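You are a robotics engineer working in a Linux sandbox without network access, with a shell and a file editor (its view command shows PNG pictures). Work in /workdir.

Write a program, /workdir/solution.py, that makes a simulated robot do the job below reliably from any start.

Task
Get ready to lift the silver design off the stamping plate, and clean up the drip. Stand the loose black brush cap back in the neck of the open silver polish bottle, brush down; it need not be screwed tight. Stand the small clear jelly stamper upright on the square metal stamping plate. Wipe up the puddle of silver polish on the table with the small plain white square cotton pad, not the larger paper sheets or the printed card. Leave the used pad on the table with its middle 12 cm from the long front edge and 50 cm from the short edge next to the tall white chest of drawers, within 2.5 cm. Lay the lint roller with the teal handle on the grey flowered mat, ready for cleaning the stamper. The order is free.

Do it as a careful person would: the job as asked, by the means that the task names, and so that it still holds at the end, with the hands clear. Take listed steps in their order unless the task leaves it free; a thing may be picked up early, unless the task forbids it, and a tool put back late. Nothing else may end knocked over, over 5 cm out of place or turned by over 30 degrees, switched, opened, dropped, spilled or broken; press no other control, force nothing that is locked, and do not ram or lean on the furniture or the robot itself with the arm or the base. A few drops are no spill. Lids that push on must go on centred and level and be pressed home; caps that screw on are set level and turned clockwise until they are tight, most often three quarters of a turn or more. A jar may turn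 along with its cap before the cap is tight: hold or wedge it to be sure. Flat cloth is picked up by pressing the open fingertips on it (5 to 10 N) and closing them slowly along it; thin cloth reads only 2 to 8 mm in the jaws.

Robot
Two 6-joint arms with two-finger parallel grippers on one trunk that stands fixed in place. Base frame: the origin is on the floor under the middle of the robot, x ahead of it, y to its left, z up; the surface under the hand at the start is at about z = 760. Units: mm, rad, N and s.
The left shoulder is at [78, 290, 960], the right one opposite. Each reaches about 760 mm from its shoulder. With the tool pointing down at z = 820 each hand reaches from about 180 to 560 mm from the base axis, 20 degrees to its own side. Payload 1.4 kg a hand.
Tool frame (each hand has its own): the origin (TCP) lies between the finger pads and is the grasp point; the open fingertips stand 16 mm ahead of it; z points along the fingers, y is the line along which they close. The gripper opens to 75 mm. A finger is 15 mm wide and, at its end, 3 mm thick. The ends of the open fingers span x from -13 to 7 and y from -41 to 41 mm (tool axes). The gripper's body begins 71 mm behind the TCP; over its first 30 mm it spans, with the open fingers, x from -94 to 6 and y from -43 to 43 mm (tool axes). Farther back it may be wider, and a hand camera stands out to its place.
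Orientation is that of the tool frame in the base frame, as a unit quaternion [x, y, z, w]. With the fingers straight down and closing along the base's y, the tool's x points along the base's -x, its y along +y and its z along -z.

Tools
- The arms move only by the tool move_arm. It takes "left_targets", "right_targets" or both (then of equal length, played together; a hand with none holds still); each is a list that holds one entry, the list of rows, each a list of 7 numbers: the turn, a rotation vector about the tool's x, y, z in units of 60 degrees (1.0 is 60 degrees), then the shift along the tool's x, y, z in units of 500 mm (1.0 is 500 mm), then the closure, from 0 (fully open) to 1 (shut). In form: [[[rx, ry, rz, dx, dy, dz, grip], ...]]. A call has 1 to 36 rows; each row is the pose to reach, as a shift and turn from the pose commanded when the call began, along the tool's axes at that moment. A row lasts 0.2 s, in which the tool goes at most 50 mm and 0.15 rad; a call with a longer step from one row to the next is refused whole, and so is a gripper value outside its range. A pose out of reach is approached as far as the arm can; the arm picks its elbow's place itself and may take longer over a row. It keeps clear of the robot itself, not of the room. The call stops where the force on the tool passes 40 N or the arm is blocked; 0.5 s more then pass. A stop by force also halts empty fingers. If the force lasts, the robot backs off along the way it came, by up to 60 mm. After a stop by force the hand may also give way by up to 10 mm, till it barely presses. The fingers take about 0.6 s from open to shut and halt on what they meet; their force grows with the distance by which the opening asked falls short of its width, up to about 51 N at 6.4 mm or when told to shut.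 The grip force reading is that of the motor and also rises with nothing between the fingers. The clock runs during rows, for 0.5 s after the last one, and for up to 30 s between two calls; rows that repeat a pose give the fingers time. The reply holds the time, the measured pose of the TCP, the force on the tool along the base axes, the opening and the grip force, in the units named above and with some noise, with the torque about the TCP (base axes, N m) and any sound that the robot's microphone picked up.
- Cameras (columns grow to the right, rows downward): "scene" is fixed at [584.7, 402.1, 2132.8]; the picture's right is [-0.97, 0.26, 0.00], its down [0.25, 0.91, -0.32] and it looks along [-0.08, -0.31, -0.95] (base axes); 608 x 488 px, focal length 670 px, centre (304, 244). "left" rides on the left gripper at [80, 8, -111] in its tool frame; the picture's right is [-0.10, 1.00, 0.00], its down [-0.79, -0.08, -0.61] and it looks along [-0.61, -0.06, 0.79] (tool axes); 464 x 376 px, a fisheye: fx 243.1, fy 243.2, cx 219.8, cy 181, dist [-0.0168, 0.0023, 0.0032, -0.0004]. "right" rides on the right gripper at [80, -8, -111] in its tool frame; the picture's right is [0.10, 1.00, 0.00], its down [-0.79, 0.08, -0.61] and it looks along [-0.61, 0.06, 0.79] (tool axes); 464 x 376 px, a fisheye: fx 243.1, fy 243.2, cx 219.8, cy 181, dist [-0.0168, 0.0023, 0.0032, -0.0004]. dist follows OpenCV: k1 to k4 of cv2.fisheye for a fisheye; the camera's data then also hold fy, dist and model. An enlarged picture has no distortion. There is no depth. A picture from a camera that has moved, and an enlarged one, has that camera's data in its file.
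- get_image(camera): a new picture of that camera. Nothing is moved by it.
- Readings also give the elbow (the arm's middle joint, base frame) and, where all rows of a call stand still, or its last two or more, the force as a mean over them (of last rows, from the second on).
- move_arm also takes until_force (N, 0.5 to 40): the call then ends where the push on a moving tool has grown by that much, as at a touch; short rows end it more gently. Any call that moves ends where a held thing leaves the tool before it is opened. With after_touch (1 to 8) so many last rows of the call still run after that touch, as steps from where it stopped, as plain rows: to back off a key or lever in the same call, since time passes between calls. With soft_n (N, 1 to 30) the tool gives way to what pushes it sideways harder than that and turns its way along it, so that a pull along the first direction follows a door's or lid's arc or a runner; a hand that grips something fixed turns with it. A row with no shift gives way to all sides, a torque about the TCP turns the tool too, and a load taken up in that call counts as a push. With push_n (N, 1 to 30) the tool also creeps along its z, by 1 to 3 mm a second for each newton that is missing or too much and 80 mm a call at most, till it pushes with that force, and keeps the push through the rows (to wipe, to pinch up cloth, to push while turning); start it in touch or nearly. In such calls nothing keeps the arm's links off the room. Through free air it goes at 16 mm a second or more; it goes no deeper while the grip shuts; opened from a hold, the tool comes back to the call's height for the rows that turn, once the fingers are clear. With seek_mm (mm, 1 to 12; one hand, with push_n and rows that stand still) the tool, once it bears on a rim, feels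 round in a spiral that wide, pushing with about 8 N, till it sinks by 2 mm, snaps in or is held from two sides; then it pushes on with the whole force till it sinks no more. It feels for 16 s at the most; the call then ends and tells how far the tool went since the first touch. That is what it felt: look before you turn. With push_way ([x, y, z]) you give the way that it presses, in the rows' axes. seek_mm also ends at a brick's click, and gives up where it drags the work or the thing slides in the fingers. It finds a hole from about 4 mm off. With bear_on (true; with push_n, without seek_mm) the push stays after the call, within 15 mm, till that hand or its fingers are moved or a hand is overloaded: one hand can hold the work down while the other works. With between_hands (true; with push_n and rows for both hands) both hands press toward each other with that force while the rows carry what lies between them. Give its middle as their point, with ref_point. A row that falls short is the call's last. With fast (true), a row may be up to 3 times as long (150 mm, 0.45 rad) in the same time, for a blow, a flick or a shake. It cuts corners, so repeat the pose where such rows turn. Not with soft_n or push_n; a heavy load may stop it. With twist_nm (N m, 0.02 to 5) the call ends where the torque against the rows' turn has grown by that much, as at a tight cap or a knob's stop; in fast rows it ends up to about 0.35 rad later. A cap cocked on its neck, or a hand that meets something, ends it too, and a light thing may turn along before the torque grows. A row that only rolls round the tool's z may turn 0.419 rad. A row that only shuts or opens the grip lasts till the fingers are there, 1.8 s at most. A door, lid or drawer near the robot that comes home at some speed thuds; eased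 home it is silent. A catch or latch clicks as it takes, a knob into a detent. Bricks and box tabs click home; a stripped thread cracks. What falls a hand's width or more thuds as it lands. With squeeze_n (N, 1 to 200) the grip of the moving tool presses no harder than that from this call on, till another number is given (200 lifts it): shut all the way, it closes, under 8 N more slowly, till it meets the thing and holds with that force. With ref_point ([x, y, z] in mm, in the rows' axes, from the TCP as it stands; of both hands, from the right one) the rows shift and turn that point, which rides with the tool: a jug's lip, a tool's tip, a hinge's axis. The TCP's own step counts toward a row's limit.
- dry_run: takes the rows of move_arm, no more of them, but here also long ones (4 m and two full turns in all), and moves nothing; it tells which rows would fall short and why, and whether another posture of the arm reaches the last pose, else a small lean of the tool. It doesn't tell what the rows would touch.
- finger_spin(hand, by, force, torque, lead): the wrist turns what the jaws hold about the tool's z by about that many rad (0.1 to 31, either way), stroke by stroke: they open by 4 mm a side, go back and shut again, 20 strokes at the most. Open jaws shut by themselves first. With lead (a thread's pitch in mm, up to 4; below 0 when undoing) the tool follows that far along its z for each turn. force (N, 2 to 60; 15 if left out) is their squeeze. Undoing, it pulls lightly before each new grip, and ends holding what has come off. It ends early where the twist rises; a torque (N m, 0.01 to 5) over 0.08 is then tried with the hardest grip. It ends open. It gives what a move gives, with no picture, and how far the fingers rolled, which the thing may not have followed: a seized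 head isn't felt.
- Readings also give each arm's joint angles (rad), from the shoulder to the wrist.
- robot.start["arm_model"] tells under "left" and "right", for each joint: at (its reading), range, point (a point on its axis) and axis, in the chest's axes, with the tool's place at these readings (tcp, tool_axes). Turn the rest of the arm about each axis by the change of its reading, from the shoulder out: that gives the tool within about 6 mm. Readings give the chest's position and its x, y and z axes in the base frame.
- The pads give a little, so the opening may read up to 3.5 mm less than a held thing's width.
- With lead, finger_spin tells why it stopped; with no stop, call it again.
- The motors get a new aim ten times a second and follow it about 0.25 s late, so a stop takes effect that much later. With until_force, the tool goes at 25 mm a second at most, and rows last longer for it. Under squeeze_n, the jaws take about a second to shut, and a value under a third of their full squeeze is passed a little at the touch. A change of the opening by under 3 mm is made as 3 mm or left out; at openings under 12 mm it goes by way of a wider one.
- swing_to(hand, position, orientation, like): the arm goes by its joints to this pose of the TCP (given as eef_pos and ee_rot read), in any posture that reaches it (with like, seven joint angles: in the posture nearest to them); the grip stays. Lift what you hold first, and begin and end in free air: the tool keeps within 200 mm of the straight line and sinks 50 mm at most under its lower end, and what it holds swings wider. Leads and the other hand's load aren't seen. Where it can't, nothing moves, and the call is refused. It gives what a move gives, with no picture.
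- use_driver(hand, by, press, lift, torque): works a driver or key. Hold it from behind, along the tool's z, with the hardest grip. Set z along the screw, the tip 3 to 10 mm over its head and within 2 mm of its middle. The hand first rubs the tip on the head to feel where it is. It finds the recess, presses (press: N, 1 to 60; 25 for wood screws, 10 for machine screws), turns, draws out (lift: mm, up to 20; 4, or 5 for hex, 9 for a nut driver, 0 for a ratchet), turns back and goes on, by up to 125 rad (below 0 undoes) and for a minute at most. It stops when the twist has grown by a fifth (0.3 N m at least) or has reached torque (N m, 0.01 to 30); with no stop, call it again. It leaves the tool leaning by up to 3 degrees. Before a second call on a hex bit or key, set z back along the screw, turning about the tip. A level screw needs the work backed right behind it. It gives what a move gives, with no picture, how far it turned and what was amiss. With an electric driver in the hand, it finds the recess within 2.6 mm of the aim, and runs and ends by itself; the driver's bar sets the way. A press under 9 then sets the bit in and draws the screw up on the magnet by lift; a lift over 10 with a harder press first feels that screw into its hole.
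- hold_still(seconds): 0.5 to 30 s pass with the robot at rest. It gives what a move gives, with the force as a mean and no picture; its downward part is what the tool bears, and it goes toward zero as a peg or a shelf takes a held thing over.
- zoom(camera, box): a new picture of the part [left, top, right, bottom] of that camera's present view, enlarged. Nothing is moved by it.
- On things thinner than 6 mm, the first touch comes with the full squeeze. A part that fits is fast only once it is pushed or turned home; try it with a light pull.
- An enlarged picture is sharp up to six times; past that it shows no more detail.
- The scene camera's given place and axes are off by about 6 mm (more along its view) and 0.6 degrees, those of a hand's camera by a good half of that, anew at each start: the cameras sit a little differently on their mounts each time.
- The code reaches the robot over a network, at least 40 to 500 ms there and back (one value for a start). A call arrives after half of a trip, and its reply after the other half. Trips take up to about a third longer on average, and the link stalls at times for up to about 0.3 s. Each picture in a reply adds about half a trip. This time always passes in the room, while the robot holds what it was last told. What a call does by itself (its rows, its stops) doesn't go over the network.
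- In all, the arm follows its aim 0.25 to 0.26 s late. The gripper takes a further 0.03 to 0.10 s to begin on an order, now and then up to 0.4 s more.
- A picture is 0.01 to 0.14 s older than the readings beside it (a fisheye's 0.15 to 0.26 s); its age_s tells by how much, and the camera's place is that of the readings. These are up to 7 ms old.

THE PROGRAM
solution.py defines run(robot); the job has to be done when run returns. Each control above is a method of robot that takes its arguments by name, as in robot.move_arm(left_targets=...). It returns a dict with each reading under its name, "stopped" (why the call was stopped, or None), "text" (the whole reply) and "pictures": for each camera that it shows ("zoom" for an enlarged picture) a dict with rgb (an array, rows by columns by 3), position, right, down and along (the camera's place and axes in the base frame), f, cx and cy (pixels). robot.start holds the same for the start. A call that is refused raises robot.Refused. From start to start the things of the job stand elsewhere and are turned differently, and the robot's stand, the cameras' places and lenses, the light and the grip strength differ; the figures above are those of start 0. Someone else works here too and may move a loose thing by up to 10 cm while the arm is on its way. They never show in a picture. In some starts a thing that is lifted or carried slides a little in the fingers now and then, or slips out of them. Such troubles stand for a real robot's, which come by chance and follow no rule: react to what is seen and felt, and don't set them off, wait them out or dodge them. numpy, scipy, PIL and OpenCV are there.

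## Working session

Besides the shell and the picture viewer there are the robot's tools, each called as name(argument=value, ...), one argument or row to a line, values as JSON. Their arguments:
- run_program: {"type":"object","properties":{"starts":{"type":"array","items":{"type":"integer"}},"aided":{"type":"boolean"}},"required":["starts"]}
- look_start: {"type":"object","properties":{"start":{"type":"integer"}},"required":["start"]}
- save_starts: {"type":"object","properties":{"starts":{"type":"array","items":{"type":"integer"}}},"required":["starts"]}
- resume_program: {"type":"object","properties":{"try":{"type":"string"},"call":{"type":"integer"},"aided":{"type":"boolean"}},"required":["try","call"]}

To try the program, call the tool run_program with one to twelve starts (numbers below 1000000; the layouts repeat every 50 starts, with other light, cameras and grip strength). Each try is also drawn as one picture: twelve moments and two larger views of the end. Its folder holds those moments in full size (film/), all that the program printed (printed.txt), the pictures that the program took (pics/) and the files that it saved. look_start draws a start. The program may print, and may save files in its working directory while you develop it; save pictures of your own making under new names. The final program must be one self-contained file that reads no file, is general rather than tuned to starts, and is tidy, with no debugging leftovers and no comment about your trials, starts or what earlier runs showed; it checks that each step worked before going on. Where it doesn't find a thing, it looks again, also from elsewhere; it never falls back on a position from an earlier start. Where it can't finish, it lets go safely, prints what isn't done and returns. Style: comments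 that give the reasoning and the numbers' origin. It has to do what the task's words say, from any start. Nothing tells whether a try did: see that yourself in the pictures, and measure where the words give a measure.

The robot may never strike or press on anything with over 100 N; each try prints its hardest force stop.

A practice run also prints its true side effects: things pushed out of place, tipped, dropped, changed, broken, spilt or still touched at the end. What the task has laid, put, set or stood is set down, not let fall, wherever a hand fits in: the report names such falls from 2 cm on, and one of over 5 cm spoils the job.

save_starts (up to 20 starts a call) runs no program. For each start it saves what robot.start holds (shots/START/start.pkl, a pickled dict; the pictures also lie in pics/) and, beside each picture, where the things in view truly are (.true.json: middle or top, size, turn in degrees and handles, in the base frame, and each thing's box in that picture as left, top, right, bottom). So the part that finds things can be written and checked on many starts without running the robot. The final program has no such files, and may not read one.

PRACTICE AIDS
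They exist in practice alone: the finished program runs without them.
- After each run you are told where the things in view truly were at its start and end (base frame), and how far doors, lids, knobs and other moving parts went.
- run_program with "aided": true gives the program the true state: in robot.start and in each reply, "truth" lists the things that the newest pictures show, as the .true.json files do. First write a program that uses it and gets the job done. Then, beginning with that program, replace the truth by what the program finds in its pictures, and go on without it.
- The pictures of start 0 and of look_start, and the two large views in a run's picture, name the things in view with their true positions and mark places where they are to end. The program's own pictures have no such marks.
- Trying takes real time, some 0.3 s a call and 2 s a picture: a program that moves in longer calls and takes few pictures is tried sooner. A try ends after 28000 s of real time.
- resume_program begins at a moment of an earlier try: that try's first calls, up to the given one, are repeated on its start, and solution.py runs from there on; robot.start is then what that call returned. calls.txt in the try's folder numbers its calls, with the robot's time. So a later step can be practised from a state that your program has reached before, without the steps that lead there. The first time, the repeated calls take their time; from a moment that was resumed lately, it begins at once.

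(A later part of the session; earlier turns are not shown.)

```bash
cd /workdir; cat src/h_job.py devrun.py dev.py
```

```text
# ---------------------------------------------------------------- wiping

class PadSlide:
    """Slides the pad over the table under the fingertips, through stops (x, y, within how many mm).

    At 25 mm a second the pad soaks the polish up; much faster or slower, it shoves it along.
    """

    OPENING, PUSH, STEP = 24.0, 1, 5.0  # the joints' friction adds some newtons to the push

    def __init__(self, arms, survey, stops):
        self.x, self.stops, self.pressing = survey[PAD], stops, False
        places = lifted(np.array([self.x[:2]] + [stop[:2] for stop in stops]), PAD.z + FINGER[3, 2])
        azimuth = np.radians(np.arange(-120, 121, 5.0))
        R, options = leaning(azimuth, 0.0), []
        for arm in arms:
            cost = (azimuth + 0.96 * arm.sign) ** 2  # this way the camera also sees the mat
            for p in polyline(places, 3):
                p = np.tile(p, (len(R), 1))
                cost += stretch(arm, p, R) + crowding(arm, p, R, self.OPENING, survey.obstacles())
            options.append((cost.min(), R[cost.argmin()], arm))
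        self.cost, self.R, self.arm = min(options, key=lambda option: option[0])
        if not np.isfinite(self.cost):
            raise Trouble("neither arm can slide the pad along its way")

    def over(self, height):
        return lifted(self.x, PAD.z + FINGER[3, 2] + height), self.R

    def run(self):
        self.arm.swing([self.arm.aside(300, 400, 0.5), self.arm.solve(*self.over(130))[0]], opening=self.OPENING)
        self.press()
        for *stop, within in self.stops:
            self.slide(stop, within)

    def press(self):
        arm = self.arm
        arm.swing([arm.solve(*self.over(60))[0]], opening=self.OPENING)
        arm.locate()
        for height, reach in ((22, 12), (4, 6)):
            self.x = sight(arm, PAD, self.x, reach)
            arm.settle(*self.over(height), 4)
        self.pressing = True
        arm.play([arm.aim] * 8, push_n=self.PUSH)

    def slide(self, stop, within):
        """The tool trails its aim by up to 5 cm here, so it takes a few goes; each is checked by sight."""
        arm = self.arm
        for _ in range(8):
            way, before = lifted(stop - self.x[:2], 0.0), arm.pose()[0]
            if np.linalg.norm(way) < within:
                return
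            arm.glide(before + way, self.STEP, push_n=self.PUSH)
            arm.locate()
            here = arm.pose()[0]
            self.x = sight(arm, PAD, self.x + at_height(here - before, 0), 10)
            if np.linalg.norm(here[:2] - self.x[:2]) > 14:  # the fingers have slid toward its edge
                self.release()
                self.press()
        raise Trouble("the pad does not follow the fingers")

    def clings(self, pressed):
        """Whether the pad is still where the camera saw it under the fingers, not on the table."""
        view = self.arm.picture()
        return PAD.fit(view.placed(pressed.C, pressed.R), self.x, 5)[1] > PAD.fit(view, self.x, 10)[1]

    def release(self):
        """Takes the sideways pull off, lest the hand flick the pad, and lifts.

        A wet pad can cling to the fingertips; then they are spread farther before the next lift.
        """
        arm = self.arm
        for opening in (32, 50, OPEN) if self.pressing else ():
            p, R = arm.forward(arm.joints())
            arm.play(arm.rows([arm.inverse(at_height(p, arm.aim[0][2]), R)[0]], 8))
            arm.jaws(opening)
            pressed = arm.camera()
            for _ in range(3):  # the aim has crept down by an unknown way
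                if arm.camera().C[2] < pressed.C[2] + 12:
                    arm.glide(arm.pose()[0] + 18 * UP, 4)
            arm.locate()
            if not self.clings(pressed):
                break
            arm.glide(self.over(2)[0], 4)
        if self.pressing:
            arm.rise(30)
            arm.swing([arm.inverse(*arm.aim)[0]])
        self.pressing = False


# ---------------------------------------------------------------- the job

class Job:
    """Looks, does the first step that is still open, and looks again, till all are done."""

    TRIES = 4
    FROM_FRONT, FROM_SIDE = 120.0, 500.0  # the pad's place

    def __init__(self, robot):
        self.robot = robot
        self.arms = [Arm(robot, side) for side in ("right", "left")]
        for arm in self.arms:
            for y in (470, 400, 330):  # over the plain table the fingers' outlines are clear
                arm.swing([arm.aside(300, y, 0.6)])
                if arm.find_fingers():
                    break
            arm.park()
        self.mat = Mat(SceneCamera(robot))
        for arm in self.arms:
            self.calibrate(arm)
        self.survey = self.bottle = self.pad_goal = self.puddle = None

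    def calibrate(self, arm):
        """Sees the mat in postures as different as those that the steps will need."""
        arm.mat = self.mat
        for x, y, z, lean, roll in ((-130, 90, 900, 0.25, 0), (-60, 60, 880, 0.55, 1.5), (-60, 60, 880, 0.55, -1.5),
                                    (-30, 40, 880, 0.75, 0)):
            p = at_height(self.mat.centre + [x, -arm.sign * y, 0], z)
            q, spare = arm.solve(p, leaning(np.arctan2(*(p - arm.shoulder)[1::-1]), lean) @ turn(2, roll))
            if spare > 3:
                arm.swing([q])
                arm.locate()
        arm.park()

    # -- finding

    def look(self):
        self.survey = Survey(self.mat, self.bottle)
        if self.survey[BOTTLE] is not None:
            self.bottle = self.survey[BOTTLE]

    def other_plans(self):
        """The table round the mat from the scene camera, and then from each hand."""
        yield self.survey.around()
        for arm in self.arms[::-1]:
            plans = []
            for x, y, lean in ((-290, 380, 0), (-290, 130, 0), (-130, 100, 0.35), (-130, 300, 0.35)):
                p = at_height(self.mat.centre + [x, -arm.sign * y, 0], 960)
                out = unit((p - arm.shoulder) * [1, 1, 0])
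                R = leaning(np.arctan2(out[1], out[0]), lean)
                if np.isfinite(stretch(arm, p, R)):
                    arm.swing([arm.solve(p, R)[0]], opening=OPEN)
                    centre = at_height(p + 250 * lean * out, MAT_Z)
                    plans.append(Plan([arm.locate() or arm.picture()], centre, (190, 190), 0.6))
            arm.park()
            yield from plans

    def need(self, *shapes):
        plans = self.other_plans()
        while missing := [shape for shape in shapes if self.survey[shape] is None]:
            plan = next(plans, None)
            if plan is None:
                raise Trouble(f"{missing[0].name} is nowhere to be seen")
            for shape in missing:
                self.survey.seek(shape, plan)

    def find_pad_goal(self):
        """Measures from the table's edges. The chest of drawers is on the robot's right.

        That corner is beyond the scene camera's picture, so the right hand looks at it; also at
        the front edge, where the robot's stand hides that from the scene camera. The hand first
        finds its place over the mat in the same posture, and then only swings round the shoulder.
        """
        arm, scene, back = self.arms[0], [self.mat.scene.picture()], heading(np.pi)
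        x = self.mat.centre[0] - 220
        front = (table_edge(scene, np.array([x, -250, TABLE_Z]), back, 200)
                 or table_edge(scene, np.array([x, -520, TABLE_Z]), back, 80))
        try:
            for p, lean in (([340, -640, 930], 0.1), ([300, -620, 970], 0.25), ([260, -560, 1020], 0.3)):
                q = arm.solve(np.array(p, float), leaning(-1.85, lean))[0]
                arm.swing([arm.aside(300, 400, 0.5), [0.75, *q[1:]]], opening=OPEN)
                arm.locate()
                arm.swing([arm.aside(300, 400, 0.5), q])
                self.robot.hold_still(seconds=0.5)
                hand = [arm.picture()]
                front = front or table_edge(hand, np.array([x, -560, TABLE_Z]), back, 60)
                if front is None:
                    continue
                point, out = front
                right = np.cross(UP, out)
                start = point - 35 * out + (-500 - point[1]) / right[1] * right
                side = table_edge(hand, start, right, 21)
                if side is not None:
                    return (point - self.FROM_FRONT * out + ((side[0] - point) @ right - self.FROM_SIDE) * right)[:2]
        finally:
            arm.park()
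        raise Trouble("the table's corner is not to be seen")

    # -- the steps, and how each is seen to be done

    def perform(self, action):
        arm = action.arm
        try:
            action.run()
        finally:
            action.release()
            p, R = arm.pose()
            arm.rise(50)
            arm.swing([arm.solve(raised(arm, p, 130), R)[0]])
            arm.park()

    def cap_is_in(self):
        return self.survey[CAPPED] is not None

    def put_cap_in(self):
        self.need(CAP, BOTTLE)
        self.bottle = self.survey[BOTTLE]
        self.perform(CapErrand(self.arms, self.survey))

    def stamper_stands(self):
        stamper, plate = self.survey[STAMPER], self.survey[PLATE]
        return stamper is not None and plate is not None and np.linalg.norm(stamper - plate[:2]) < 12

    def stand_stamper(self):
        self.need(STAMPER, PLATE)
        if not self.stamper_stands():
            self.perform(StamperErrand(self.arms, self.survey))

    def roller_lies(self):
        x = self.survey[ROLLER]
        return x is not None and self.survey.on_mat(lifted(x, MAT_Z) + np.outer([-60, 95], heading(x[2])), 0).all()

    def lay_roller(self):
        self.need(ROLLER)
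        if not self.roller_lies():
            self.perform(RollerErrand(self.arms, self.survey))

    def is_wiped(self):
        """Either no polish is left, or the last pass took up no more, since the pad is soaked."""
        left = sum(map(len, self.survey.puddles()))
        return left == 0 or (self.puddle is not None and left > 0.85 * self.puddle and left < 600)

    def wipe(self):
        """Slowly right through the puddle, so that it soaks in, and on to the pad's place."""
        self.need(PAD)
        if self.pad_goal is None:
            self.pad_goal = self.find_pad_goal()
        puddles, pad = self.survey.puddles(), self.survey[PAD][:2]
        middle = puddles[0][:, :2].mean(0)
        along = unit(middle - pad)
        extent = (puddles[0][:, :2] - middle) @ along
        stops = [(*(middle + (extent.min() - 50) * along), 7), (*(middle + (extent.max() + 20) * along), 15)]
        self.perform(PadSlide(self.arms, self.survey, stops + [(*self.pad_goal, 5)]))
        self.puddle = sum(map(len, puddles))

    def pad_lies(self):
        pad = self.survey[PAD]
        return pad is not None and self.pad_goal is not None and np.linalg.norm(pad[:2] - self.pad_goal) < 8

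    def leave_pad(self):
        self.need(PAD)
        if self.pad_goal is None:
            self.pad_goal = self.find_pad_goal()
        if not self.pad_lies():
            self.perform(PadSlide(self.arms, self.survey, [(*self.pad_goal, 5)]))

    def work(self):
        """Returns the steps that are not done. The cap is first, since it lies against the plate."""
        steps = {"stand the brush cap in the bottle": (self.cap_is_in, self.put_cap_in),
                 "stand the stamper on the plate": (self.stamper_stands, self.stand_stamper),
                 "lay the lint roller on the mat": (self.roller_lies, self.lay_roller),
                 "wipe up the puddle": (self.is_wiped, self.wipe),
                 "leave the pad at its place": (self.pad_lies, self.leave_pad)}
        tries = dict.fromkeys(steps, 0)
        while True:
            self.look()
            undone = [name for name, (done, _) in steps.items() if not done()]
            name = min(undone, key=lambda name: tries[name] // 2, default=None)  # after two tries, others go first
            if name is None or tries[name] >= self.TRIES:
                return undone
            tries[name] += 1
            try:
                steps[name][1]()
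            except (Trouble, self.robot.Refused) as trouble:
                print(f"Could not {name} this time: {trouble}")


def run(robot):
    try:
        undone = Job(robot).work()
    except (Trouble, robot.Refused) as trouble:
        print(f"The job is not done: {trouble}")
        return
    print("Not done: " + "; ".join(undone) if undone else "All steps are done.")
"""development wrapper: the sources plus logging"""
import sys,time,traceback; sys.path.insert(0,'/workdir')
import dev,numpy as np
M=dev.load();np.set_printoptions(precision=1,suppress=True,linewidth=200)
LOG=open('log.txt','w');ST={}
def log(*a): print(f"[{ST['r'].n if 'r' in ST else 0}]",*a,file=LOG,flush=True)
def wrap(owner,name,after=None,before=None):
    f=getattr(owner,name)
    def g(*a,**k):
        if before: before(*a,**k)
        r=f(*a,**k)
        if after: after(r,*a,**k)
        return r
    setattr(owner,name,g)
def fit_after(r,shape,view,x,reach,edges=None):
    if edges is None and view.C[2]<1500:
        log('   fit',shape.name,'moved',r[0][:2]-x[:2],np.degrees(r[0][2:]-x[2:]),f'score {r[1]:.2f} reach {reach} camz {view.C[2]:.0f}');dev.keep('fit',view,name=shape.name,x0=x,x=r[0],score=r[1],n=ST['r'].n,reach=reach)
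wrap(M.Shape,'fit',fit_after)
def seek_before(S,shape,plan): pass
def survey_after(r,S,mat,bottle):
    c=mat.centre;log('SURVEY',' | '.join(f"{k.name[4:]} {np.r_[v[:2]-c[:2],np.degrees(v[2:])]}" for k,v in S.places.items()),'stands',len(S.stands),'puddles',[len(p) for p in S.puddles()],'scores',ST.pop('sc',''))
    for v in mat.views: dev.keep('mat',v,centre=c,yaw=mat.yaw,n=ST['r'].n)
    dev.keep('wideplan',S.wide.view,n=ST['r'].n)
wrap(M.Survey,'__init__',survey_after)
def find_after(r,shape,plan,count=8):
    if r: ST['sc']=ST.get('sc','')+f" {shape.name.split()[-1] if shape is not M.CAPPED else 'capped'} "+'/'.join(f'{s:.2f}' for x,s in [r[0]]+[q for q in r if np.linalg.norm(q[0][:2]-r[0][0][:2])>20][:1])
wrap(M.Shape,'find',find_after);wrap(M.Roller,'find',find_after)
def errand_after(r,e,arms,survey):
    R=M.compose(e.goal,e.grip)[1];log('ERRAND',e.SHAPE.name,e.arm.side,f'cost {e.cost:.1f} lean at place {np.degrees(np.arccos(-R[2,2])):.0f}','grip',e.grip[0],'goal',e.goal[0]-survey.mat.centre,f'{np.degrees(np.arctan2(e.goal[1][1,0],e.goal[1][0,0])):.0f}')
wrap(M.Errand,'__init__',errand_after)
wrap(M.PadSlide,'__init__',lambda r,e,*a:log('PADSLIDE',e.arm.side,f'cost {e.cost:.1f}',np.array(e.stops)))
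def settle_before(a,*x): ST['n0']=ST['r'].n
wrap(M.Arm,'settle',lambda r,a,p,R,*x:log(f'  settle x{(ST["r"].n-ST["n0"])//3} z {p[2]:.0f}',a.pose()[0]-p,f'{np.degrees(np.linalg.norm(M.rotvec(a.pose()[1]@R.T))):.1f}deg'),settle_before)
wrap(M.Arm,'locate',lambda r,a:r is None and log('   no locate at',a.pose()[0]))
wrap(M.Arm,'find_fingers',lambda r,a:r or log('no fingers'))
wrap(M.Arm,'jaws',lambda r,a,o,**k:log('  jaws',o,r))
wrap(M.Errand,'travel',lambda r,e,b:log('  travelled, height',round(e.arm.pose()[0][2]-M.compose(e.base,e.grip)[0][2]),'w',e.arm.width()))
def truth_of(e):
    T=[t for t in ST['r'].last.get('truth') or [] if 'centre' in t];c=e.survey.mat.centre;o=''
    for t in T:
        if t['name']=='flowered work mat': ST['off']=np.r_[c[:2]-t['centre'][:2],0]
    return {t['name']:t for t in sorted(T,key=lambda t:t['centre'][1])}
def grip_before(e,*o): ST['g']=e.grip
def grip_after(view,e,*o):
    p,R=ST['g'];q,Q=e.grip;a=M.rotvec(R.T@Q)[1];log('   grip slip',Q.T@(p-q),f'{np.degrees(a):.1f} q {ST.get("q",0):.2f} w {e.arm.width()}')
    dev.keep('grip',view,name=e.SHAPE.name,taken=ST['g'],grip=e.grip,mount=e.arm.mount,n=ST['r'].n,x=e.x,bottle=getattr(e,'bottle',None),truth=truth_of(e),pose=e.arm.pose())
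wrap(M.Errand,'look_at_grip',grip_after,grip_before)
wrap(M,'search',lambda r,*a:ST.update(q=r[1]))
def steer_after(r,e,s,place,h):
    T=truth_of(e);t='';n=ST['r'].n
    if 'polish brush cap' in T and 'silver stamping polish' in T and hasattr(e,'bottle'):
        c,b=T['polish brush cap'],T['silver stamping polish'];t=f"| mid est {e.where(30.5)-np.r_[e.bottle,0]} true {np.array(c['centre'])-[*b['centre'][:2],0]} tilt {c['tilt']} bottle {b['centre']}"
    d=e.where(32)-e.where(31);log(f'  steer s {s:.0f} h {h:.0f} miss',r,f'tilt {np.degrees(np.arccos(-d[2])):.1f}',t)
wrap(M.CapErrand,'steer',steer_after)
wrap(M.CapErrand,'feed',lambda r,e,s:log(' feed',s,r))
wrap(M.PadSlide,'press',lambda r,e:log('  pressed',e.arm.pose()[0]-e.over(0)[0]))
wrap(M.PadSlide,'slide',lambda r,e,stop,w:log('  slid, pad off',e.x[:2]-stop,'hand off pad',e.arm.pose()[0]-e.over(0)[0],'F',e.arm.reply[e.arm.side+'_contact_force']))
wrap(M.PadSlide,'clings',lambda r,e,p:log('  clings',r,'lift',e.arm.camera().C-p.C))
def edge_after(r,views,start,out,half):
    log('  edge',start,out,r);views[0].C[2]<1500 and dev.keep('edge',views[0])
wrap(M,'table_edge',edge_after)
def goal_after(r,j):
    d=j.mat.local(M.at_height(r,761))-[-298,-250];log('PAD GOAL error',d);ST['goal']=d
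wrap(M.Job,'find_pad_goal',goal_after)
M.print=lambda *a:(log(*a),print(*a))
def run(robot):
    robot=ST['r']=dev.Rec(robot);t=time.time()
    try: M.run(robot)
    except Exception: log(traceback.format_exc());print(traceback.format_exc()[-900:])
    print('calls',robot.n,'time',robot.last.get('time'),f'real {time.time()-t:.0f}s','goal err',ST.get('goal'))
"""development helpers: build, record and replay"""
import glob,pickle,os,json,numpy as np
from PIL import Image
def source(): return ''.join(open(f).read() for f in sorted(glob.glob('/workdir/src/*.py')))
def load():
    import types,sys
    open('/tmp/built_%d.py'%os.getpid(),'w').write(source())
    m=types.ModuleType('main');exec(compile(source(),'/tmp/built_%d.py'%os.getpid(),'exec'),m.__dict__);return m
def strip(r):
    r=dict(r);r['pictures']={k:{a:b for a,b in v.items() if a!='rgb'} for k,v in r.get('pictures',{}).items()};return r
class Rec:
    def __init__(s,robot):
        if 'scene' not in robot.start.get('pictures',{}) or 'left' not in robot.start['pictures']:
            st=dict(robot.hold_still(seconds=.5));st['pictures']={c:robot.get_image(camera=c)['pictures'][c] for c in ('scene','left','right')};robot.start=st
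        s.r=robot;s.start=robot.start;s.Refused=robot.Refused;s.f=open('calls.pkl','wb');pickle.dump(('start',{},strip(robot.start)),s.f);s.n=0;s.last=robot.start
    def __getattr__(s,name):
        def call(**kw):
            r=getattr(s.r,name)(**kw);s.n+=1;s.last=r;pickle.dump((name,kw,strip(r)),s.f);s.f.flush();return r
        return call
def calls(run):
    out=[];f=open(f'/workdir/runs/{run}/calls.pkl','rb')
    while True:
        try: out.append(pickle.load(f))
        except EOFError: return out
_idx={}
def index(run,C):
    if run not in _idx:
        fs=sorted((f for f in os.listdir(f'/workdir/runs/{run}/pics') if f.endswith('.png') and f[0].isdigit()),key=lambda f:int(f.split('_')[0]))
        nums=sorted({int(f.split('_')[0]) for f in fs})
        ns=[n for n,c in enumerate(C) if c[2]['pictures']]
        _idx[run]=dict(zip(ns,nums))
    return _idx[run]
def reply(run,n,C=None):
    C=C or calls(run);r=dict(C[n][2]);i=index(run,C)
    r['pictures']={k:dict(v,rgb=np.array(Image.open(f'/workdir/runs/{run}/pics/{i[n]:03d}_{k}.png').convert('RGB'))) for k,v in r['pictures'].items()};return r
def rgb(run,n,C=None): return list(reply(run,n,C)['pictures'].values())[0]['rgb']
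class End(BaseException): pass
class Replay:
    class Refused(Exception): pass
    def __init__(s,run): s.run=run;s.C=calls(run);s.n=0;s.start=s.last=reply(run,0,s.C)
    def __getattr__(s,name):
        def call(**kw):
            s.n+=1
            if s.n>=len(s.C) or s.C[s.n][0]!=name: raise End(s.n,name)
            s.last=reply(s.run,s.n,s.C);return s.last
        return call
def things(r):
    T={}
    for o in r['truth']:
        if o['name']=='polish brush cap' and 'polish brush cap' in T and o['tilt']<30: continue
        T[o['name']]=o
    return T
def keep(tag,view,**extra):
    with open('views.pkl','ab') as f: pickle.dump((tag,dict(view.__dict__),extra),f)
def views(run,M):
    out=[];f=open(f'/workdir/runs/{run}/views.pkl','rb')
    while True:
        try: t,d,e=pickle.load(f)
        except EOFError: return out
        v=M.View.__new__(M.View);v.__dict__.update(d);v.tag=t;v.extra=e;out.append(v)
```

```bash
cd /workdir; sed -n 28,100p src/b_outline.py; cat ov.py; cat t37.py; ls runs | tail -30; nproc; free -g
```

```text
def lookup(image, uv):
    """Values of an image at any number of places; zero outside of it."""
    flat = uv.reshape(-1, 2).astype(np.float32)
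    padded = np.pad(flat, ((0, 512 - len(flat) % 512), (0, 0))).reshape(-1, 512, 2)
    values = cv2.remap(image, padded, None, cv2.INTER_LINEAR)
    return values.reshape(-1, *image.shape[2:])[:len(flat)].reshape(uv.shape[:-1] + image.shape[2:])


def search(score, start, reach, step, halvings=0):
    """The parameters within reach of start that score best, on a grid and then on finer ones."""
    best, reach, step = (np.array(a, float) for a in (start, reach, step))
    counts = np.round(reach / step).astype(int)
    for _ in range(halvings + 1):
        tried = best + np.stack(combinations(*(np.arange(-n, n + 1) for n in counts)), -1) * step
        scores = np.concatenate([score(part) for part in np.array_split(tried, len(tried) // 3000 + 1)])
        best, step, counts = tried[scores.argmax()], step / 2, np.minimum(counts, 2)
    return best, scores.max()


def arc(centre, axis, radius, eye, first=-np.pi, last=np.pi, count=33):
    """Part of a circle round an axis; the angles count from the side that faces the eye."""
    side = unit(np.cross(axis, eye - centre) + 1e-9)
    near = np.cross(side, axis)
    angles = np.linspace(first, last, count)[:, None]
    return centre[..., None, :] + radius * (np.cos(angles) * near[..., None, :] + np.sin(angles) * side[..., None, :])


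def flanks(a, b, radius, eye, count=9):
    """The two straight outlines of a cylinder from a to b."""
    axis = unit(b - a)
    away = np.cross(axis, eye - a) + 1e-9
    distance = np.linalg.norm(away, axis=-1, keepdims=True)
    side, toward = away / distance, np.minimum(radius / distance, 1)
    line = a[..., None, :] + np.linspace(0, 1, count)[:, None] * (b - a)[..., None, :]
    return [line + radius * (toward * np.cross(side, axis) + s * np.sqrt(1 - toward ** 2) * side)[..., None, :]
            for s in (1, -1)]


def polyline(vertices, count):
    """Lines through vertices (..., n, 3), each side cut into count pieces."""
    return np.concatenate([np.linspace(vertices[..., i, :], vertices[..., i + 1, :], count, endpoint=False, axis=-2)
                           for i in range(vertices.shape[-2] - 1)] + [vertices[..., -1:, :]], -2)


def disc(radius):
    return cv2.getStructuringElement(cv2.MORPH_ELLIPSE, (2 * int(radius) + 1,) * 2)


def broad(mask, radius):
    """The parts of a mask in which a disc of so many pixels fits."""
    return cv2.morphologyEx(np.uint8(mask), cv2.MORPH_OPEN, disc(radius)) > 0


class Plan(Edges):
    """Views from one place as one picture of a level rectangle, as if taken straight from above."""

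    def __init__(self, views, centre, half, step, margin=0.0):
        self.points, self.step, self.z = grid(centre, np.add(half, margin), step), step, centre[2]
        eye = views[0].C
        cy, cx, f = (eye - self.points[0, 0]) / step + [0.5, 0.5, 0]
        super().__init__(View(dict(rgb=mosaic(views, self.points).astype(np.uint8), position=eye, right=[0, 1, 0],
                                   down=[1, 0, 0], along=-UP, f=f, cx=cx, cy=cy)), 1.2)
        shade, skip = np.log(grey(self.view.rgb) + 12), int(4 / step)
        coarse, rim = shade[::skip, ::skip], int(margin / 4) + 1
        ground = ndimage.percentile_filter(coarse[rim:-rim, rim:-rim], 30, 31)  # of the 12 cm around
        self.relief = shade - cv2.resize(np.pad(ground, rim, "edge"), tuple(self.view.size))

    def blurred(self, image, mm):
        return cv2.GaussianBlur(np.float32(image), (0, 0), mm / self.step)

    def distance_to(self, mask):
"""ov.py size cols run:n,n,... -> overlays of fit/grip views"""
from data import *
SH={s.name:s for s in (NECK,BOTTLE,CAPPED,STAMPER,PLATE,PAD,CAP,ROLLER)}
def grip_lines(v,grip=None):
    e=v.extra;p,R=e['taken'];q,Q=grip or e['grip'];eye=p+R@e['mount'][0];L=CapErrand.outline(CapErrand,eye) if e['name']==CAP.name else SH[e['name']].lines(0*e['x'],eye);return [(l-q)@Q for l in L]
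def overlay(v,size):
    e=v.extra;k=size/v.rgb.shape[1];im=cv2.resize(bright(v.rgb,.7),None,fx=k,fy=k,interpolation=cv2.INTER_AREA)
    if v.tag=='fit': draw(v,SH[e['name']].lines(e['x'],v.C),im,scale=k);t=f"{e['score']:.2f}"
    elif v.tag=='grip':
        draw(v.placed(*e['mount']),grip_lines(v),im,scale=k);t=''
        if e['bottle'] is not None: draw(v,NECK.lines(e['bottle'],v.C),im,(0,255,0),scale=k)
    else: t=''
    return label(im,f"{e.get('n','')} {v.tag} {t}")
if __name__=='__main__':
    ims=[]
    for a in sys.argv[3:]:
        run,ns=a.split(':');V=dev.views(run,M);ns=ns.split(',')
        for n in ns:
            ims+=[overlay(v,int(sys.argv[1])) for v in V if v.tag in('fit','grip') and str(v.extra['n'])==n][-1:] if n.isdigit() else [overlay(v,int(sys.argv[1])) for v in tag(V,n)]
    save('v/a.png',tile(ims,int(sys.argv[2])))
from data import *
np.set_printoptions(precision=1,suppress=True,formatter={'float':lambda x:f'{x:5.1f}'})
run,side,n0,n1=sys.argv[1],sys.argv[2],int(sys.argv[3]),int(sys.argv[4])
C=dev.calls(run);class_=type('R',(),{})();class_.start=pickle.load(open('shots/2/start.pkl','rb'));a=Arm(class_,side);prev=None
for n,c in enumerate(C[:n1]):
    if side+'_joint angles' not in c[2]: continue
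    q=np.delete(c[2][side+'_joint angles'],2);p,R=a.forward(q)
    if c[0]=='move_arm' and side+'_targets' in c[1] and n>=n0:
        rows=np.array(c[1][side+'_targets'][0]);cmd=Rp@rows[-1,3:6]*500;dq=a.inverse(prev+cmd,Rp@spin(rows[-1,:3]*np.pi/3))[0]-qp
        print(n,len(rows),'cmd',cmd,'got',p-prev,'dq cmd',(dq*1e3).round().astype(int),'got',((q-qp)*1e3).round().astype(int),f'bend {q[2]-FOREARM_BEND:.2f}','F',np.round(c[2][side+'_contact_force']).astype(int))
    prev,Rp,qp=p,R,q
031_start9
032_start1
032_start6
032_start9
033_start0
033_start1
033_start13
033_start19
033_start2
033_start4
033_start6
033_start9
034_start1
034_start8
035_start1
036_start1
037_start1
037_start4
037_start8
038_start1
039_start0
039_start1
039_start13
039_start19
039_start3
039_start4
039_start5
039_start6
039_start8
039_start9
2
               total        used        free      shared  buff/cache   available
Mem:               3           0           3           0           0           3
Swap:              0           0           0
```

```bash
cd /workdir; for s in 1 5 8 3; do echo == $s; cut -c1-220 runs/039_start$s/log.txt | head -40; done; cat runs/039_start1/calls.txt | tail -12 | cut -c1-250
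```

```text
== 1
[58] SURVEY open bottle [-92.1 -12.2] | plate [-8.8 11.6 36.6] | brush cap [-20.5 -20.5  25.1] | stamper [ 12.9 182.9] | lint roller [-216.6  329.  -129.3] | cotton pad [-248.1 -150.4    8. ] stands 3 puddles [1206] scor
[58] ERRAND the brush cap right cost 1.0 lean at place 56 grip [-11.3  -0.5 780.4] goal [ 593.9 -361.8   57.2] 153
[62]    fit the brush cap moved [ 0.2 -0.4] [0.] score 0.57 reach 12 camz 892
[65]   settle x1 z 810 [-0.1 -2.4  2.9] 0.3deg
[66]    fit the brush cap moved [0. 0.] [0.] score 0.59 reach 3 camz 855
[69]   settle x1 z 790 [ 0.4 -1.8  0.6] 0.3deg
[81]   settle x4 z 780 [ 1.7  1.6 -0.6] 1.3deg
[82]   jaws 0 15.4
[86]   travelled, height 32 w 15.1
[87]    grip slip [ 0.3 -0.   0.2] -0.1 q 0.83 w 15.1
[91]   travelled, height 25 w 15.1
[97]   settle x2 z 790 [-0.7 -1.3 -1.4] 0.2deg
[98]    grip slip [-0.3  0.1  0.4] 0.4 q 0.75 w 15.1
[98] Traceback (most recent call last):
  File "/tmp/built_7860.py", line 1642, in perform
    action.run()
    ~~~~~~~~~~^^
  File "/tmp/built_7860.py", line 1192, in run
    self.carry()
    ~~~~~~~~~~^^
  File "/tmp/built_7860.py", line 1272, in carry
    self.look_at_grip()
    ~~~~~~~~~~~~~~~~~^^
  File "/workdir/devrun.py", line 12, in g
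    if after: after(r,*a,**k)
              ~~~~~^^^^^^^^^^
  File "/workdir/devrun.py", line 46, in grip_after
    dev.keep('grip',view,name=e.SHAPE.name,taken=ST['g'],grip=e.grip,mount=e.arm.mount,n=ST['r'].n,x=e.x,bottle=getattr(e,'bottle',None),truth=truth_of(e),pose=e.arm.pose())
                                                                                                                                               ~~~~~~~~^^^
  File "/workdir/devrun.py", line 42, in truth_of
    return {t['name']:t for t in sorted(T,key=lambda t:t['centre'][1])}
                                 ~~~~~~^^^^^^^^^^^^^^^^^^^^^^^^^^^^^^^
  File "/workdir/devrun.py", line 42, in <lambda>
    return {t['name']:t for t in sorted(T,key=lambda t:t['centre'][1])}
                                                       ~^^^^^^^^^^
KeyError: 'centre'

During handling of the above exception, another exception occurred:

Traceback (most recent call last):
== 5
[58] SURVEY open bottle [-58.5 -80.8] | plate [-8.8 11.8 36.2] | brush cap [-20.2 -21.   25.8] | stamper [ 77.4 139.3] | lint roller [-281.5  125.  -168.3] | cotton pad [-249.1 -148.7    7.7] stands 3 puddles [1159] scor
[58] ERRAND the brush cap left cost 0.9 lean at place 58 grip [-10.7   0.5 780.6] goal [-179.  -841.3   57.2] 81
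[62]    fit the brush cap moved [-0.4  0.6] [-1.3] score 0.51 reach 12 camz 899
[65]   settle x1 z 811 [ 0.4 -0.7  5.7] 1.4deg
[66]    fit the brush cap moved [0.2 0. ] [0.] score 0.54 reach 3 camz 862
[69]   settle x1 z 791 [-0.8 -0.5 -2. ] 1.4deg
[81]   settle x4 z 781 [ 1.9 -1.4  0.8] 2.0deg
[82]   jaws 0 15.2
[86]   travelled, height 63 w 15.2
[87]    grip slip [-1.5 -0.1  0.4] 0.3 q 0.70 w 15.2
[91]   travelled, height 56 w 15.2
[100]   settle x3 z 791 [-0.4  0.  -4.1] 0.5deg
[101]    grip slip [0.1 0.1 0.1] 0.1 q 0.68 w 15.2
[101] Traceback (most recent call last):
  File "/tmp/built_7836.py", line 1642, in perform
    action.run()
    ~~~~~~~~~~^^
  File "/tmp/built_7836.py", line 1192, in run
    self.carry()
    ~~~~~~~~~~^^
  File "/tmp/built_7836.py", line 1272, in carry
    self.look_at_grip()
    ~~~~~~~~~~~~~~~~~^^
  File "/workdir/devrun.py", line 12, in g
    if after: after(r,*a,**k)
              ~~~~~^^^^^^^^^^
  File "/workdir/devrun.py", line 46, in grip_after
    dev.keep('grip',view,name=e.SHAPE.name,taken=ST['g'],grip=e.grip,mount=e.arm.mount,n=ST['r'].n,x=e.x,bottle=getattr(e,'bottle',None),truth=truth_of(e),pose=e.arm.pose())
                                                                                                                                               ~~~~~~~~^^^
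  File "/workdir/devrun.py", line 42, in truth_of
    return {t['name']:t for t in sorted(T,key=lambda t:t['centre'][1])}
                                 ~~~~~~^^^^^^^^^^^^^^^^^^^^^^^^^^^^^^^
  File "/workdir/devrun.py", line 42, in <lambda>
    return {t['name']:t for t in sorted(T,key=lambda t:t['centre'][1])}
                                                       ~^^^^^^^^^^
KeyError: 'centre'

During handling of the above exception, another exception occurred:

Traceback (most recent call last):
== 8
[58] SURVEY open bottle [-66.3  76.7] | plate [-8.9 11.8 36.8] | brush cap [-20.2 -20.1  25.4] | stamper [103.2  59.4] | lint roller [-282.6  287.2   38.8] | cotton pad [-247.7 -151.     8.2] stands 3 puddles [459, 135] 
[58] ERRAND the brush cap left cost 0.7 lean at place 46 grip [-14.1   0.4 779.6] goal [-304.2 -655.7   57.2] 72
[62]    fit the brush cap moved [-0.2 -0.6] [-0.7] score 0.40 reach 12 camz 870
[65]   settle x1 z 810 [-1.2  2.2  5.9] 1.1deg
[66]    fit the brush cap moved [0.6 0.1] [1.1] score 0.43 reach 3 camz 841
[69]   settle x1 z 790 [ 0.3 -0.5  0. ] 0.4deg
[81]   settle x4 z 780 [ 1.9 -1.6  0.6] 2.2deg
[82]   jaws 0 15.0
[86]   travelled, height 102 w 15.0
[87]    grip slip [-1.1 -0.  -1.4] -0.1 q 0.58 w 15.0
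[91]   travelled, height 104 w 15.0
[95]   settle x1 z 788 [ 0.7 -0.   3.6] 0.5deg
[96]    grip slip [-2.  -0.3  4.1] 2.0 q 0.51 w 15.0
[96] Traceback (most recent call last):
  File "/tmp/built_7855.py", line 1642, in perform
    action.run()
    ~~~~~~~~~~^^
  File "/tmp/built_7855.py", line 1192, in run
    self.carry()
    ~~~~~~~~~~^^
  File "/tmp/built_7855.py", line 1272, in carry
    self.look_at_grip()
    ~~~~~~~~~~~~~~~~~^^
  File "/workdir/devrun.py", line 12, in g
    if after: after(r,*a,**k)
              ~~~~~^^^^^^^^^^
  File "/workdir/devrun.py", line 46, in grip_after
    dev.keep('grip',view,name=e.SHAPE.name,taken=ST['g'],grip=e.grip,mount=e.arm.mount,n=ST['r'].n,x=e.x,bottle=getattr(e,'bottle',None),truth=truth_of(e),pose=e.arm.pose())
                                                                                                                                               ~~~~~~~~^^^
  File "/workdir/devrun.py", line 42, in truth_of
    return {t['name']:t for t in sorted(T,key=lambda t:t['centre'][1])}
                                 ~~~~~~^^^^^^^^^^^^^^^^^^^^^^^^^^^^^^^
  File "/workdir/devrun.py", line 42, in <lambda>
    return {t['name']:t for t in sorted(T,key=lambda t:t['centre'][1])}
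                                                       ~^^^^^^^^^^
KeyError: 'centre'

During handling of the above exception, another exception occurred:

Traceback (most recent call last):
== 3
[52] SURVEY open bottle [-79.1  30.1] | plate [-8.8 11.7 36.4] | brush cap [-20.5 -20.5  25.1] | stamper [-27.8 101.8] | lint roller [-355.6  263.   -61.4] | cotton pad [-248.5 -149.7    8. ] stands 3 puddles [1183] scor
[52] ERRAND the brush cap left cost 0.7 lean at place 46 grip [-14.1   0.  779.2] goal [   1.4 -735.7   57.2] 96
[56]    fit the brush cap moved [ 0.  -0.4] [-0.7] score 0.43 reach 12 camz 871
[59]   settle x1 z 809 [-2.5 -0.9  3.4] 0.6deg
[60]    fit the brush cap moved [0.1 0. ] [1.1] score 0.42 reach 3 camz 833
[63]   settle x1 z 789 [ 0.6 -0.6 -0.8] 1.2deg
[78] Could not stand the brush cap in the bottle this time: the left hand does not get to where it is sent
[94] SURVEY open bottle [-79.2  30.1] | plate [-7.6 12.  36.4] | brush cap [-20.6 -22.5 190.9] | stamper [-27.7 101.4] | lint roller [-355.5  262.9  -61.4] | cotton pad [-248.3 -149.7    7.7] stands 3 puddles [1194] scor
[94] Could not stand the brush cap in the bottle this time: neither arm can take the brush cap to its place
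[110] SURVEY open bottle [-79.1  30.1] | plate [-7.5 12.  36.4] | brush cap [-20.4 -22.6 190.2] | stamper [-27.6 101.4] | lint roller [-355.5  262.9  -61.3] | cotton pad [-248.3 -149.7    7.7] stands 3 puddles [1191] sco
[110] ERRAND the stamper left cost 0.7 lean at place 40 grip [  0.   0. 801.] goal [  -7.5   12.  -760. ] -15
[114]    fit the stamper moved [-0.6  0.6] [] score 0.41 reach 12 camz 899
[117]   settle x1 z 831 [ 0.6 -2.4  5.8] 0.3deg
[118]    fit the stamper moved [0.1 0. ] [] score 0.43 reach 3 camz 867
[121]   settle x1 z 811 [3.5 0.5 6.4] 1.0deg
[133]   settle x4 z 801 [-0.9  1.6 -0.5] 0.4deg
[134]   jaws 0 32.2
[138]   travelled, height 18 w 32.2
[139]    grip slip [-0.1 -0.   0.2] 0.1 q 0.26 w 32.2
[143]   travelled, height 10 w 32.2
[146]   settle x1 z 811 [-2.2 -2.  -0. ] 0.7deg
[147]    grip slip [-0.1 -0.1  0.2] 0.1 q 0.25 w 32.2
[147] Traceback (most recent call last):
  File "/tmp/built_7827.py", line 1642, in perform
    action.run()
    ~~~~~~~~~~^^
  File "/tmp/built_7827.py", line 1192, in run
    self.carry()
    ~~~~~~~~~~^^
  File "/tmp/built_7827.py", line 1272, in carry
    self.look_at_grip()
    ~~~~~~~~~~~~~~~~~^^
  File "/workdir/devrun.py", line 12, in g
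    if after: after(r,*a,**k)
              ~~~~~^^^^^^^^^^
  File "/workdir/devrun.py", line 46, in grip_after
    dev.keep('grip',view,name=e.SHAPE.name,taken=ST['g'],grip=e.grip,mount=e.arm.mount,n=ST['r'].n,x=e.x,bottle=getattr(e,'bottle',None),truth=truth_of(e),pose=e.arm.pose())
                                                                                                                                               ~~~~~~~~^^^
  File "/workdir/devrun.py", line 42, in truth_of
    return {t['name']:t for t in sorted(T,key=lambda t:t['centre'][1])}
87 143.6 s zoom
88 145.2 s move_arm
89 151.3 s move_arm
90 152.4 s hold_still
91 152.5 s get_image
92 155.0 s move_arm
93 156.1 s hold_still
94 156.2 s get_image
95 158.4 s move_arm
96 159.6 s hold_still
97 159.7 s get_image
98 160.2 s zoom
```

```bash
cd /workdir; cat t19.py data.py; cat exp5.py | head -40
```

```text
from t18 import *
import copy
mat,V,c,yaw,T,m0,W=fake(RUNS[1]);S0=Survey(mat,None)
class R: pass
def arms():
    r=R();r.start=pickle.load(open('shots/2/start.pkl','rb'));return [Arm(r,s) for s in ('right','left')]
A=arms();bare0=None
def shifted(s):
    T={}
    for cam in ['scene','left','right']:
        for o in json.load(open(f'shots/{s}/pics/000_{cam}.true.json'))['things']: T[o['name']]=o
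    m=np.array(T['flowered work mat']['centre']);d=(m-c)*[1,1,0]
    S=copy.copy(S0);S.mat=copy.copy(S0.mat);S.mat.centre=c+d
    S.places={k:(None if v is None else v+np.r_[d[:2],0][:len(v)]) for k,v in S0.places.items()}
    S.stands=[x+d[:2] for x in S0.stands];S.clutter=[((lambda f:lambda p:f(p-d))(f),t) for f,t in S0.clutter]
    S.near=copy.copy(S0.near);S.near.points=S0.near.points+d
    S.places[BOTTLE]=np.array(T['silver stamping polish']['centre'][:2]);S.places[STAMPER]=np.array(T['jelly stamper']['centre'][:2])
    # the pale patches of the old picture stay, which only makes it harder
    if 'lint roller' in T:
        a=np.array(T['lint roller']['centre']);b=np.array(T['sticky roll']['centre']) if 'sticky roll' in T else None
        y=np.arctan2(*(b-a)[1::-1]) if b is not None else np.radians(T['lint roller']['yaw']);S.places[ROLLER]=np.r_[a[:2],y]
    else: del S.places[ROLLER]
    return S,m
for s in map(int,sys.argv[1:]) if sys.argv[1:] else range(30):
    S,m=shifted(s);line=f'{s:2d} {m[:2].astype(int)}'
    for E in (CapErrand,StamperErrand,RollerErrand):
        if S[E.SHAPE] is None: continue
        t=time.time()
        try:
            e=E(A,S);R_=compose(e.goal,e.grip)[1];line+=f' | {e.arm.side[0]} {e.cost:.1f} lean {np.degrees(np.arccos(-R_[2,2])):.0f}'
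            if E is RollerErrand: line+=f' s {e.grip[0][0]:.0f} at {(e.goal[0]-m)[:2].round()} {np.degrees(np.arctan2(e.goal[1][1,0],e.goal[1][0,0])):.0f} n {len(e.targets[2])}'
        except Trouble as x: line+=' | NONE'
        line+=f' {time.time()-t:.0f}s'
        if E is CapErrand: S.places[CAPPED]=S[BOTTLE];del S.places[BOTTLE],S.places[CAP]
        if E is StamperErrand: S.places[STAMPER]=S[PLATE][:2]
    print(line,flush=True)
from tools import *
import dev,sys,glob,time;M=dev.load();globals().update({k:v for k,v in M.__dict__.items() if not k.startswith('__')})
from tools import tile
np.set_printoptions(precision=2,suppress=True,linewidth=170)
RUNS=[f'026_start{s}' for s in (0,2,3,5,7,10,11,14,17,23,25,28)]+['019_start8','016_start1','016_start4','019_start27']
def load(run):
    V=dev.views(run,M);e=[v for v in V if v.tag=='mat'][0].extra;c=e['centre'];s=int(run.split('start')[1]);T={}
    for cam in ['scene','left','right']:
        for o in json.load(open(f'/workdir/shots/{s}/pics/000_{cam}.true.json'))['things']:
            if o['name']=='polish brush cap' and o['tilt']<30: continue
            T[o['name']]=o
    m=np.array(T['flowered work mat']['centre'])
    W=lambda p: c+turn(2,e['yaw'])@(np.array(p,float)-m)
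    return V,c,e['yaw'],T,m,W
def tag(V,*t): return [v for v in V if v.tag in t]
def label(im,s): im=np.ascontiguousarray(im);cv2.putText(im,str(s),(3,14),0,.45,(255,255,0));return im
import os,devrun,dev;from devrun import M,log,ST
globals().update({k:v for k,v in M.__dict__.items() if not k.startswith('__') and k not in('run','print')})
def begin(robot):
    robot=ST['r']=dev.Rec(robot);j=Job.__new__(Job);j.robot=robot;j.arms=[Arm(robot,s) for s in ('right','left')];a=j.arms[0]
    a.swing([a.aside(300,470,.6)]);a.find_fingers()
    for b in j.arms: b.park()
    j.mat=Mat(SceneCamera(robot));j.calibrate(a);j.survey=j.bottle=j.pad_goal=j.puddle=None;j.look();return j,a
def run(robot):
    try: run_(robot)
    except Exception as e:
        import traceback;log(traceback.format_exc());print(repr(e)[:150])
def run_(robot):
    s=int(os.getcwd().split('start')[-1]);j,a=begin(robot);c=j.mat.centre;S=j.survey
    P=S.puddles()[0].mean(0)[:2];goal=P+[0,-130]
    def measure(t):
        if t!='0':
            p,R=a.pose();a.swing([a.solve(at_height(p,910),R)[0]]);a.park()
        mid=at_height(P+[0,-30],760);pl=Plan(j.mat.scene.cover(corners(mid,(80,150)),.4),mid,(80,150),.5);dev.keep('m'+t,pl.view)
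        x=PAD.find(pl,3)[0][0];S.places[PAD]=x;return x
    def new(op=24,push=4):
        e=PadSlide([a],S,[(*goal,5)]);e.OPENING,e.PUSH=op,push;a.swing([a.aside(300,400,.5),a.solve(*e.over(130))[0]],opening=op);e.press();return e
    def go(e,to,step): a.glide(at_height(to-a.pose()[0][:2],0),e.R,step,push_n=e.PUSH)
    def snap(t): dev.keep('w'+t,a.enlarged(np.array([a.pose()[0]-15*UP]),90));log(t,a.width(),a.pose()[0]-at_height(P,760),a.reply['right_contact_force'])
    def pinch():
        e=new(40,7)
        for op in (34,28,22,16,10,5,0): a.play([a.aim]*2,op,push_n=7)
        snap('pinched');e.release();a.locate();snap('lifted');return e
    def lay(e,at):
        e.x=np.r_[at,0];a.swing([a.solve(*e.over(35))[0]]);a.locate();a.settle(*e.over(12),2,2);a.shift(*e.over(7));a.play([a.aim]*8,push_n=2);e.pressing=True;snap('laid')
    def wait(t,f):
        for _ in range(int(t/7)): a.play([a.aim]*33,push_n=f)
    def bead():
        j.look();L=j.survey.puddles();return L[0].mean(0)[:2] if L else P
    measure('0');v=VARIANT[s];print(v)
    if v=='dab':
        e=pinch();lay(e,P);a.play([a.aim]*3,16,push_n=2);a.play([a.aim]*3,28,push_n=2);a.play([a.aim]*3,38,push_n=2);e.release();measure('1');j.robot.hold_still(seconds=30);measure('2')
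        e=new();wait(14,4);go(e,goal,3);e.release();measure('3')
    if v=='held':
        e=pinch();lay(e,P);e.PUSH=4;wait(7,4)
        for d in ((0,30),(0,-40),(20,-30),(20,40),(-20,40),(-20,-40),(0,0)): go(e,P+d,5)
```

```bash
cd /workdir; cp -r src src_039; cat > t38.py <<'E'
import sys
src=open('t19.py').read().split("for s in map(int")[0];exec(src)
def cond(a,p,R,point):
    q=a.solve(p,R)[0];f=lambda q:(lambda p,R:p+R@point)(*a.forward(q))
    J=np.stack([(f(q+1e-4*e)-f(q))/1e-4 for e in np.eye(6)],1);Ji=np.linalg.inv(J[:,[0,1,3]])
    out=unit((p-a.shoulder)*[1,1,0])
    dz=Ji@-UP;dr=Ji@out
    q2=a.solve(p-UP,R)[0]-q
    return f'down {(dz*1e3).round(1)} out {(dr*1e3).round(1)} IKdown {(q2*1e3).round(1)[1:4]}'
for s in range(0,30,2):
    S,m=shifted(s)
    e=CapErrand(A,S);a=e.arm
    print(s,a.side[0],'pick',cond(a,*compose(frame(e.x),e.grip),np.zeros(3)),'| put',cond(a,*compose((e.goal[0]+30*UP,e.goal[1]),e.grip),e.point(45)))
E
python t38.py
```

```text
0 r pick down [-0.   2.  -1.7] out [ 0.1  1.3 -6.1] IKdown [ 1.7  0.6 -2.3] | put down [ 0.   1.9 -1.4] out [ 0.4  0.7 -5.9] IKdown [ 1.1  1.8 -2.9]
2 r pick down [ 0.   1.9 -1.6] out [ 0.1  0.9 -5.5] IKdown [ 1.5  1.  -2.5] | put down [ 0.   2.  -1.6] out [ 0.5  0.5 -6.4] IKdown [ 1.5  1.  -2.5]
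4 r pick down [-0.   2.2 -1.9] out [-0.   1.2 -5.8] IKdown [ 2.   0.5 -2.6] | put down [-0.   2.2 -1.6] out [-0.7 -0.1 -5.5] IKdown [ 1.7  0.9 -2.6]
6 r pick down [-0.   2.1 -1.7] out [ 0.   1.1 -5.6] IKdown [ 1.8  0.7 -2.5] | put down [ 0.   2.  -1.6] out [ 0.5  0.6 -6.2] IKdown [ 1.6  1.  -2.5]
8 l pick down [ 0.   2.  -1.7] out [-0.3  0.5 -5. ] IKdown [ 1.7  0.8 -2.5] | put down [ 0.   2.2 -1.5] out [ 0.7 -0.4 -5. ] IKdown [ 1.5  1.2 -2.7]
10 r pick down [-0.   2.  -1.7] out [-0.   1.2 -5.8] IKdown [ 1.8  0.6 -2.4] | put down [ 0.   2.1 -1.5] out [-0.5  0.3 -5.6] IKdown [ 1.5  1.2 -2.7]
12 l pick down [-0.   2.1 -1.7] out [-0.2  0.7 -5.1] IKdown [ 1.8  0.8 -2.6] | put down [-0.   2.2 -1.6] out [ 0.6  0.2 -5.7] IKdown [ 1.7  0.9 -2.6]
14 r pick down [ 0.   2.  -1.7] out [ 0.   1.1 -5.7] IKdown [ 1.7  0.7 -2.4] | put down [-0.   2.1 -1.6] out [ 0.6  0.1 -5.6] IKdown [ 1.6  1.  -2.6]
16 l pick down [-0.   2.1 -1.7] out [-0.2  0.7 -5.1] IKdown [ 1.8  0.8 -2.6] | put down [ 0.   2.  -1.5] out [ 0.5  0.4 -5.8] IKdown [ 1.5  1.1 -2.6]
18 r pick down [ 0.   2.  -1.8] out [-0.   1.3 -6.1] IKdown [ 1.8  0.5 -2.3] | put down [-0.   2.1 -1.5] out [-0.6  0.2 -5.3] IKdown [ 1.4  1.3 -2.7]
20 l pick down [-0.   2.1 -1.7] out [-0.2  0.7 -5.1] IKdown [ 1.8  0.8 -2.6] | put down [-0.   2.2 -1.6] out [ 0.7  0.  -5.6] IKdown [ 1.8  0.9 -2.6]
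22 l pick down [-0.   2.2 -1.8] out [-0.2  0.8 -5.4] IKdown [ 1.9  0.6 -2.5] | put down [ 0.   2.4 -1.7] out [ 0.8 -0.4 -5.1] IKdown [ 1.8  1.  -2.8]
24 l pick down [-0.   2.1 -1.7] out [-0.2  0.7 -5.1] IKdown [ 1.8  0.8 -2.6] | put down [-0.   2.2 -1.6] out [ 0.6  0.2 -5.7] IKdown [ 1.7  0.9 -2.6]
26 r pick down [ 0.   2.  -1.8] out [-0.   1.3 -6.1] IKdown [ 1.8  0.6 -2.3] | put down [-0.   2.  -1.4] out [-0.5  0.4 -5.5] IKdown [ 1.3  1.4 -2.8]
28 l pick down [ 0.   2.3 -1.9] out [-0.2  0.7 -5.1] IKdown [ 2.1  0.7 -2.7] | put down [-0.   2.2 -1.7] out [ 0.6  0.2 -5.7] IKdown [ 1.8  0.8 -2.7]
```

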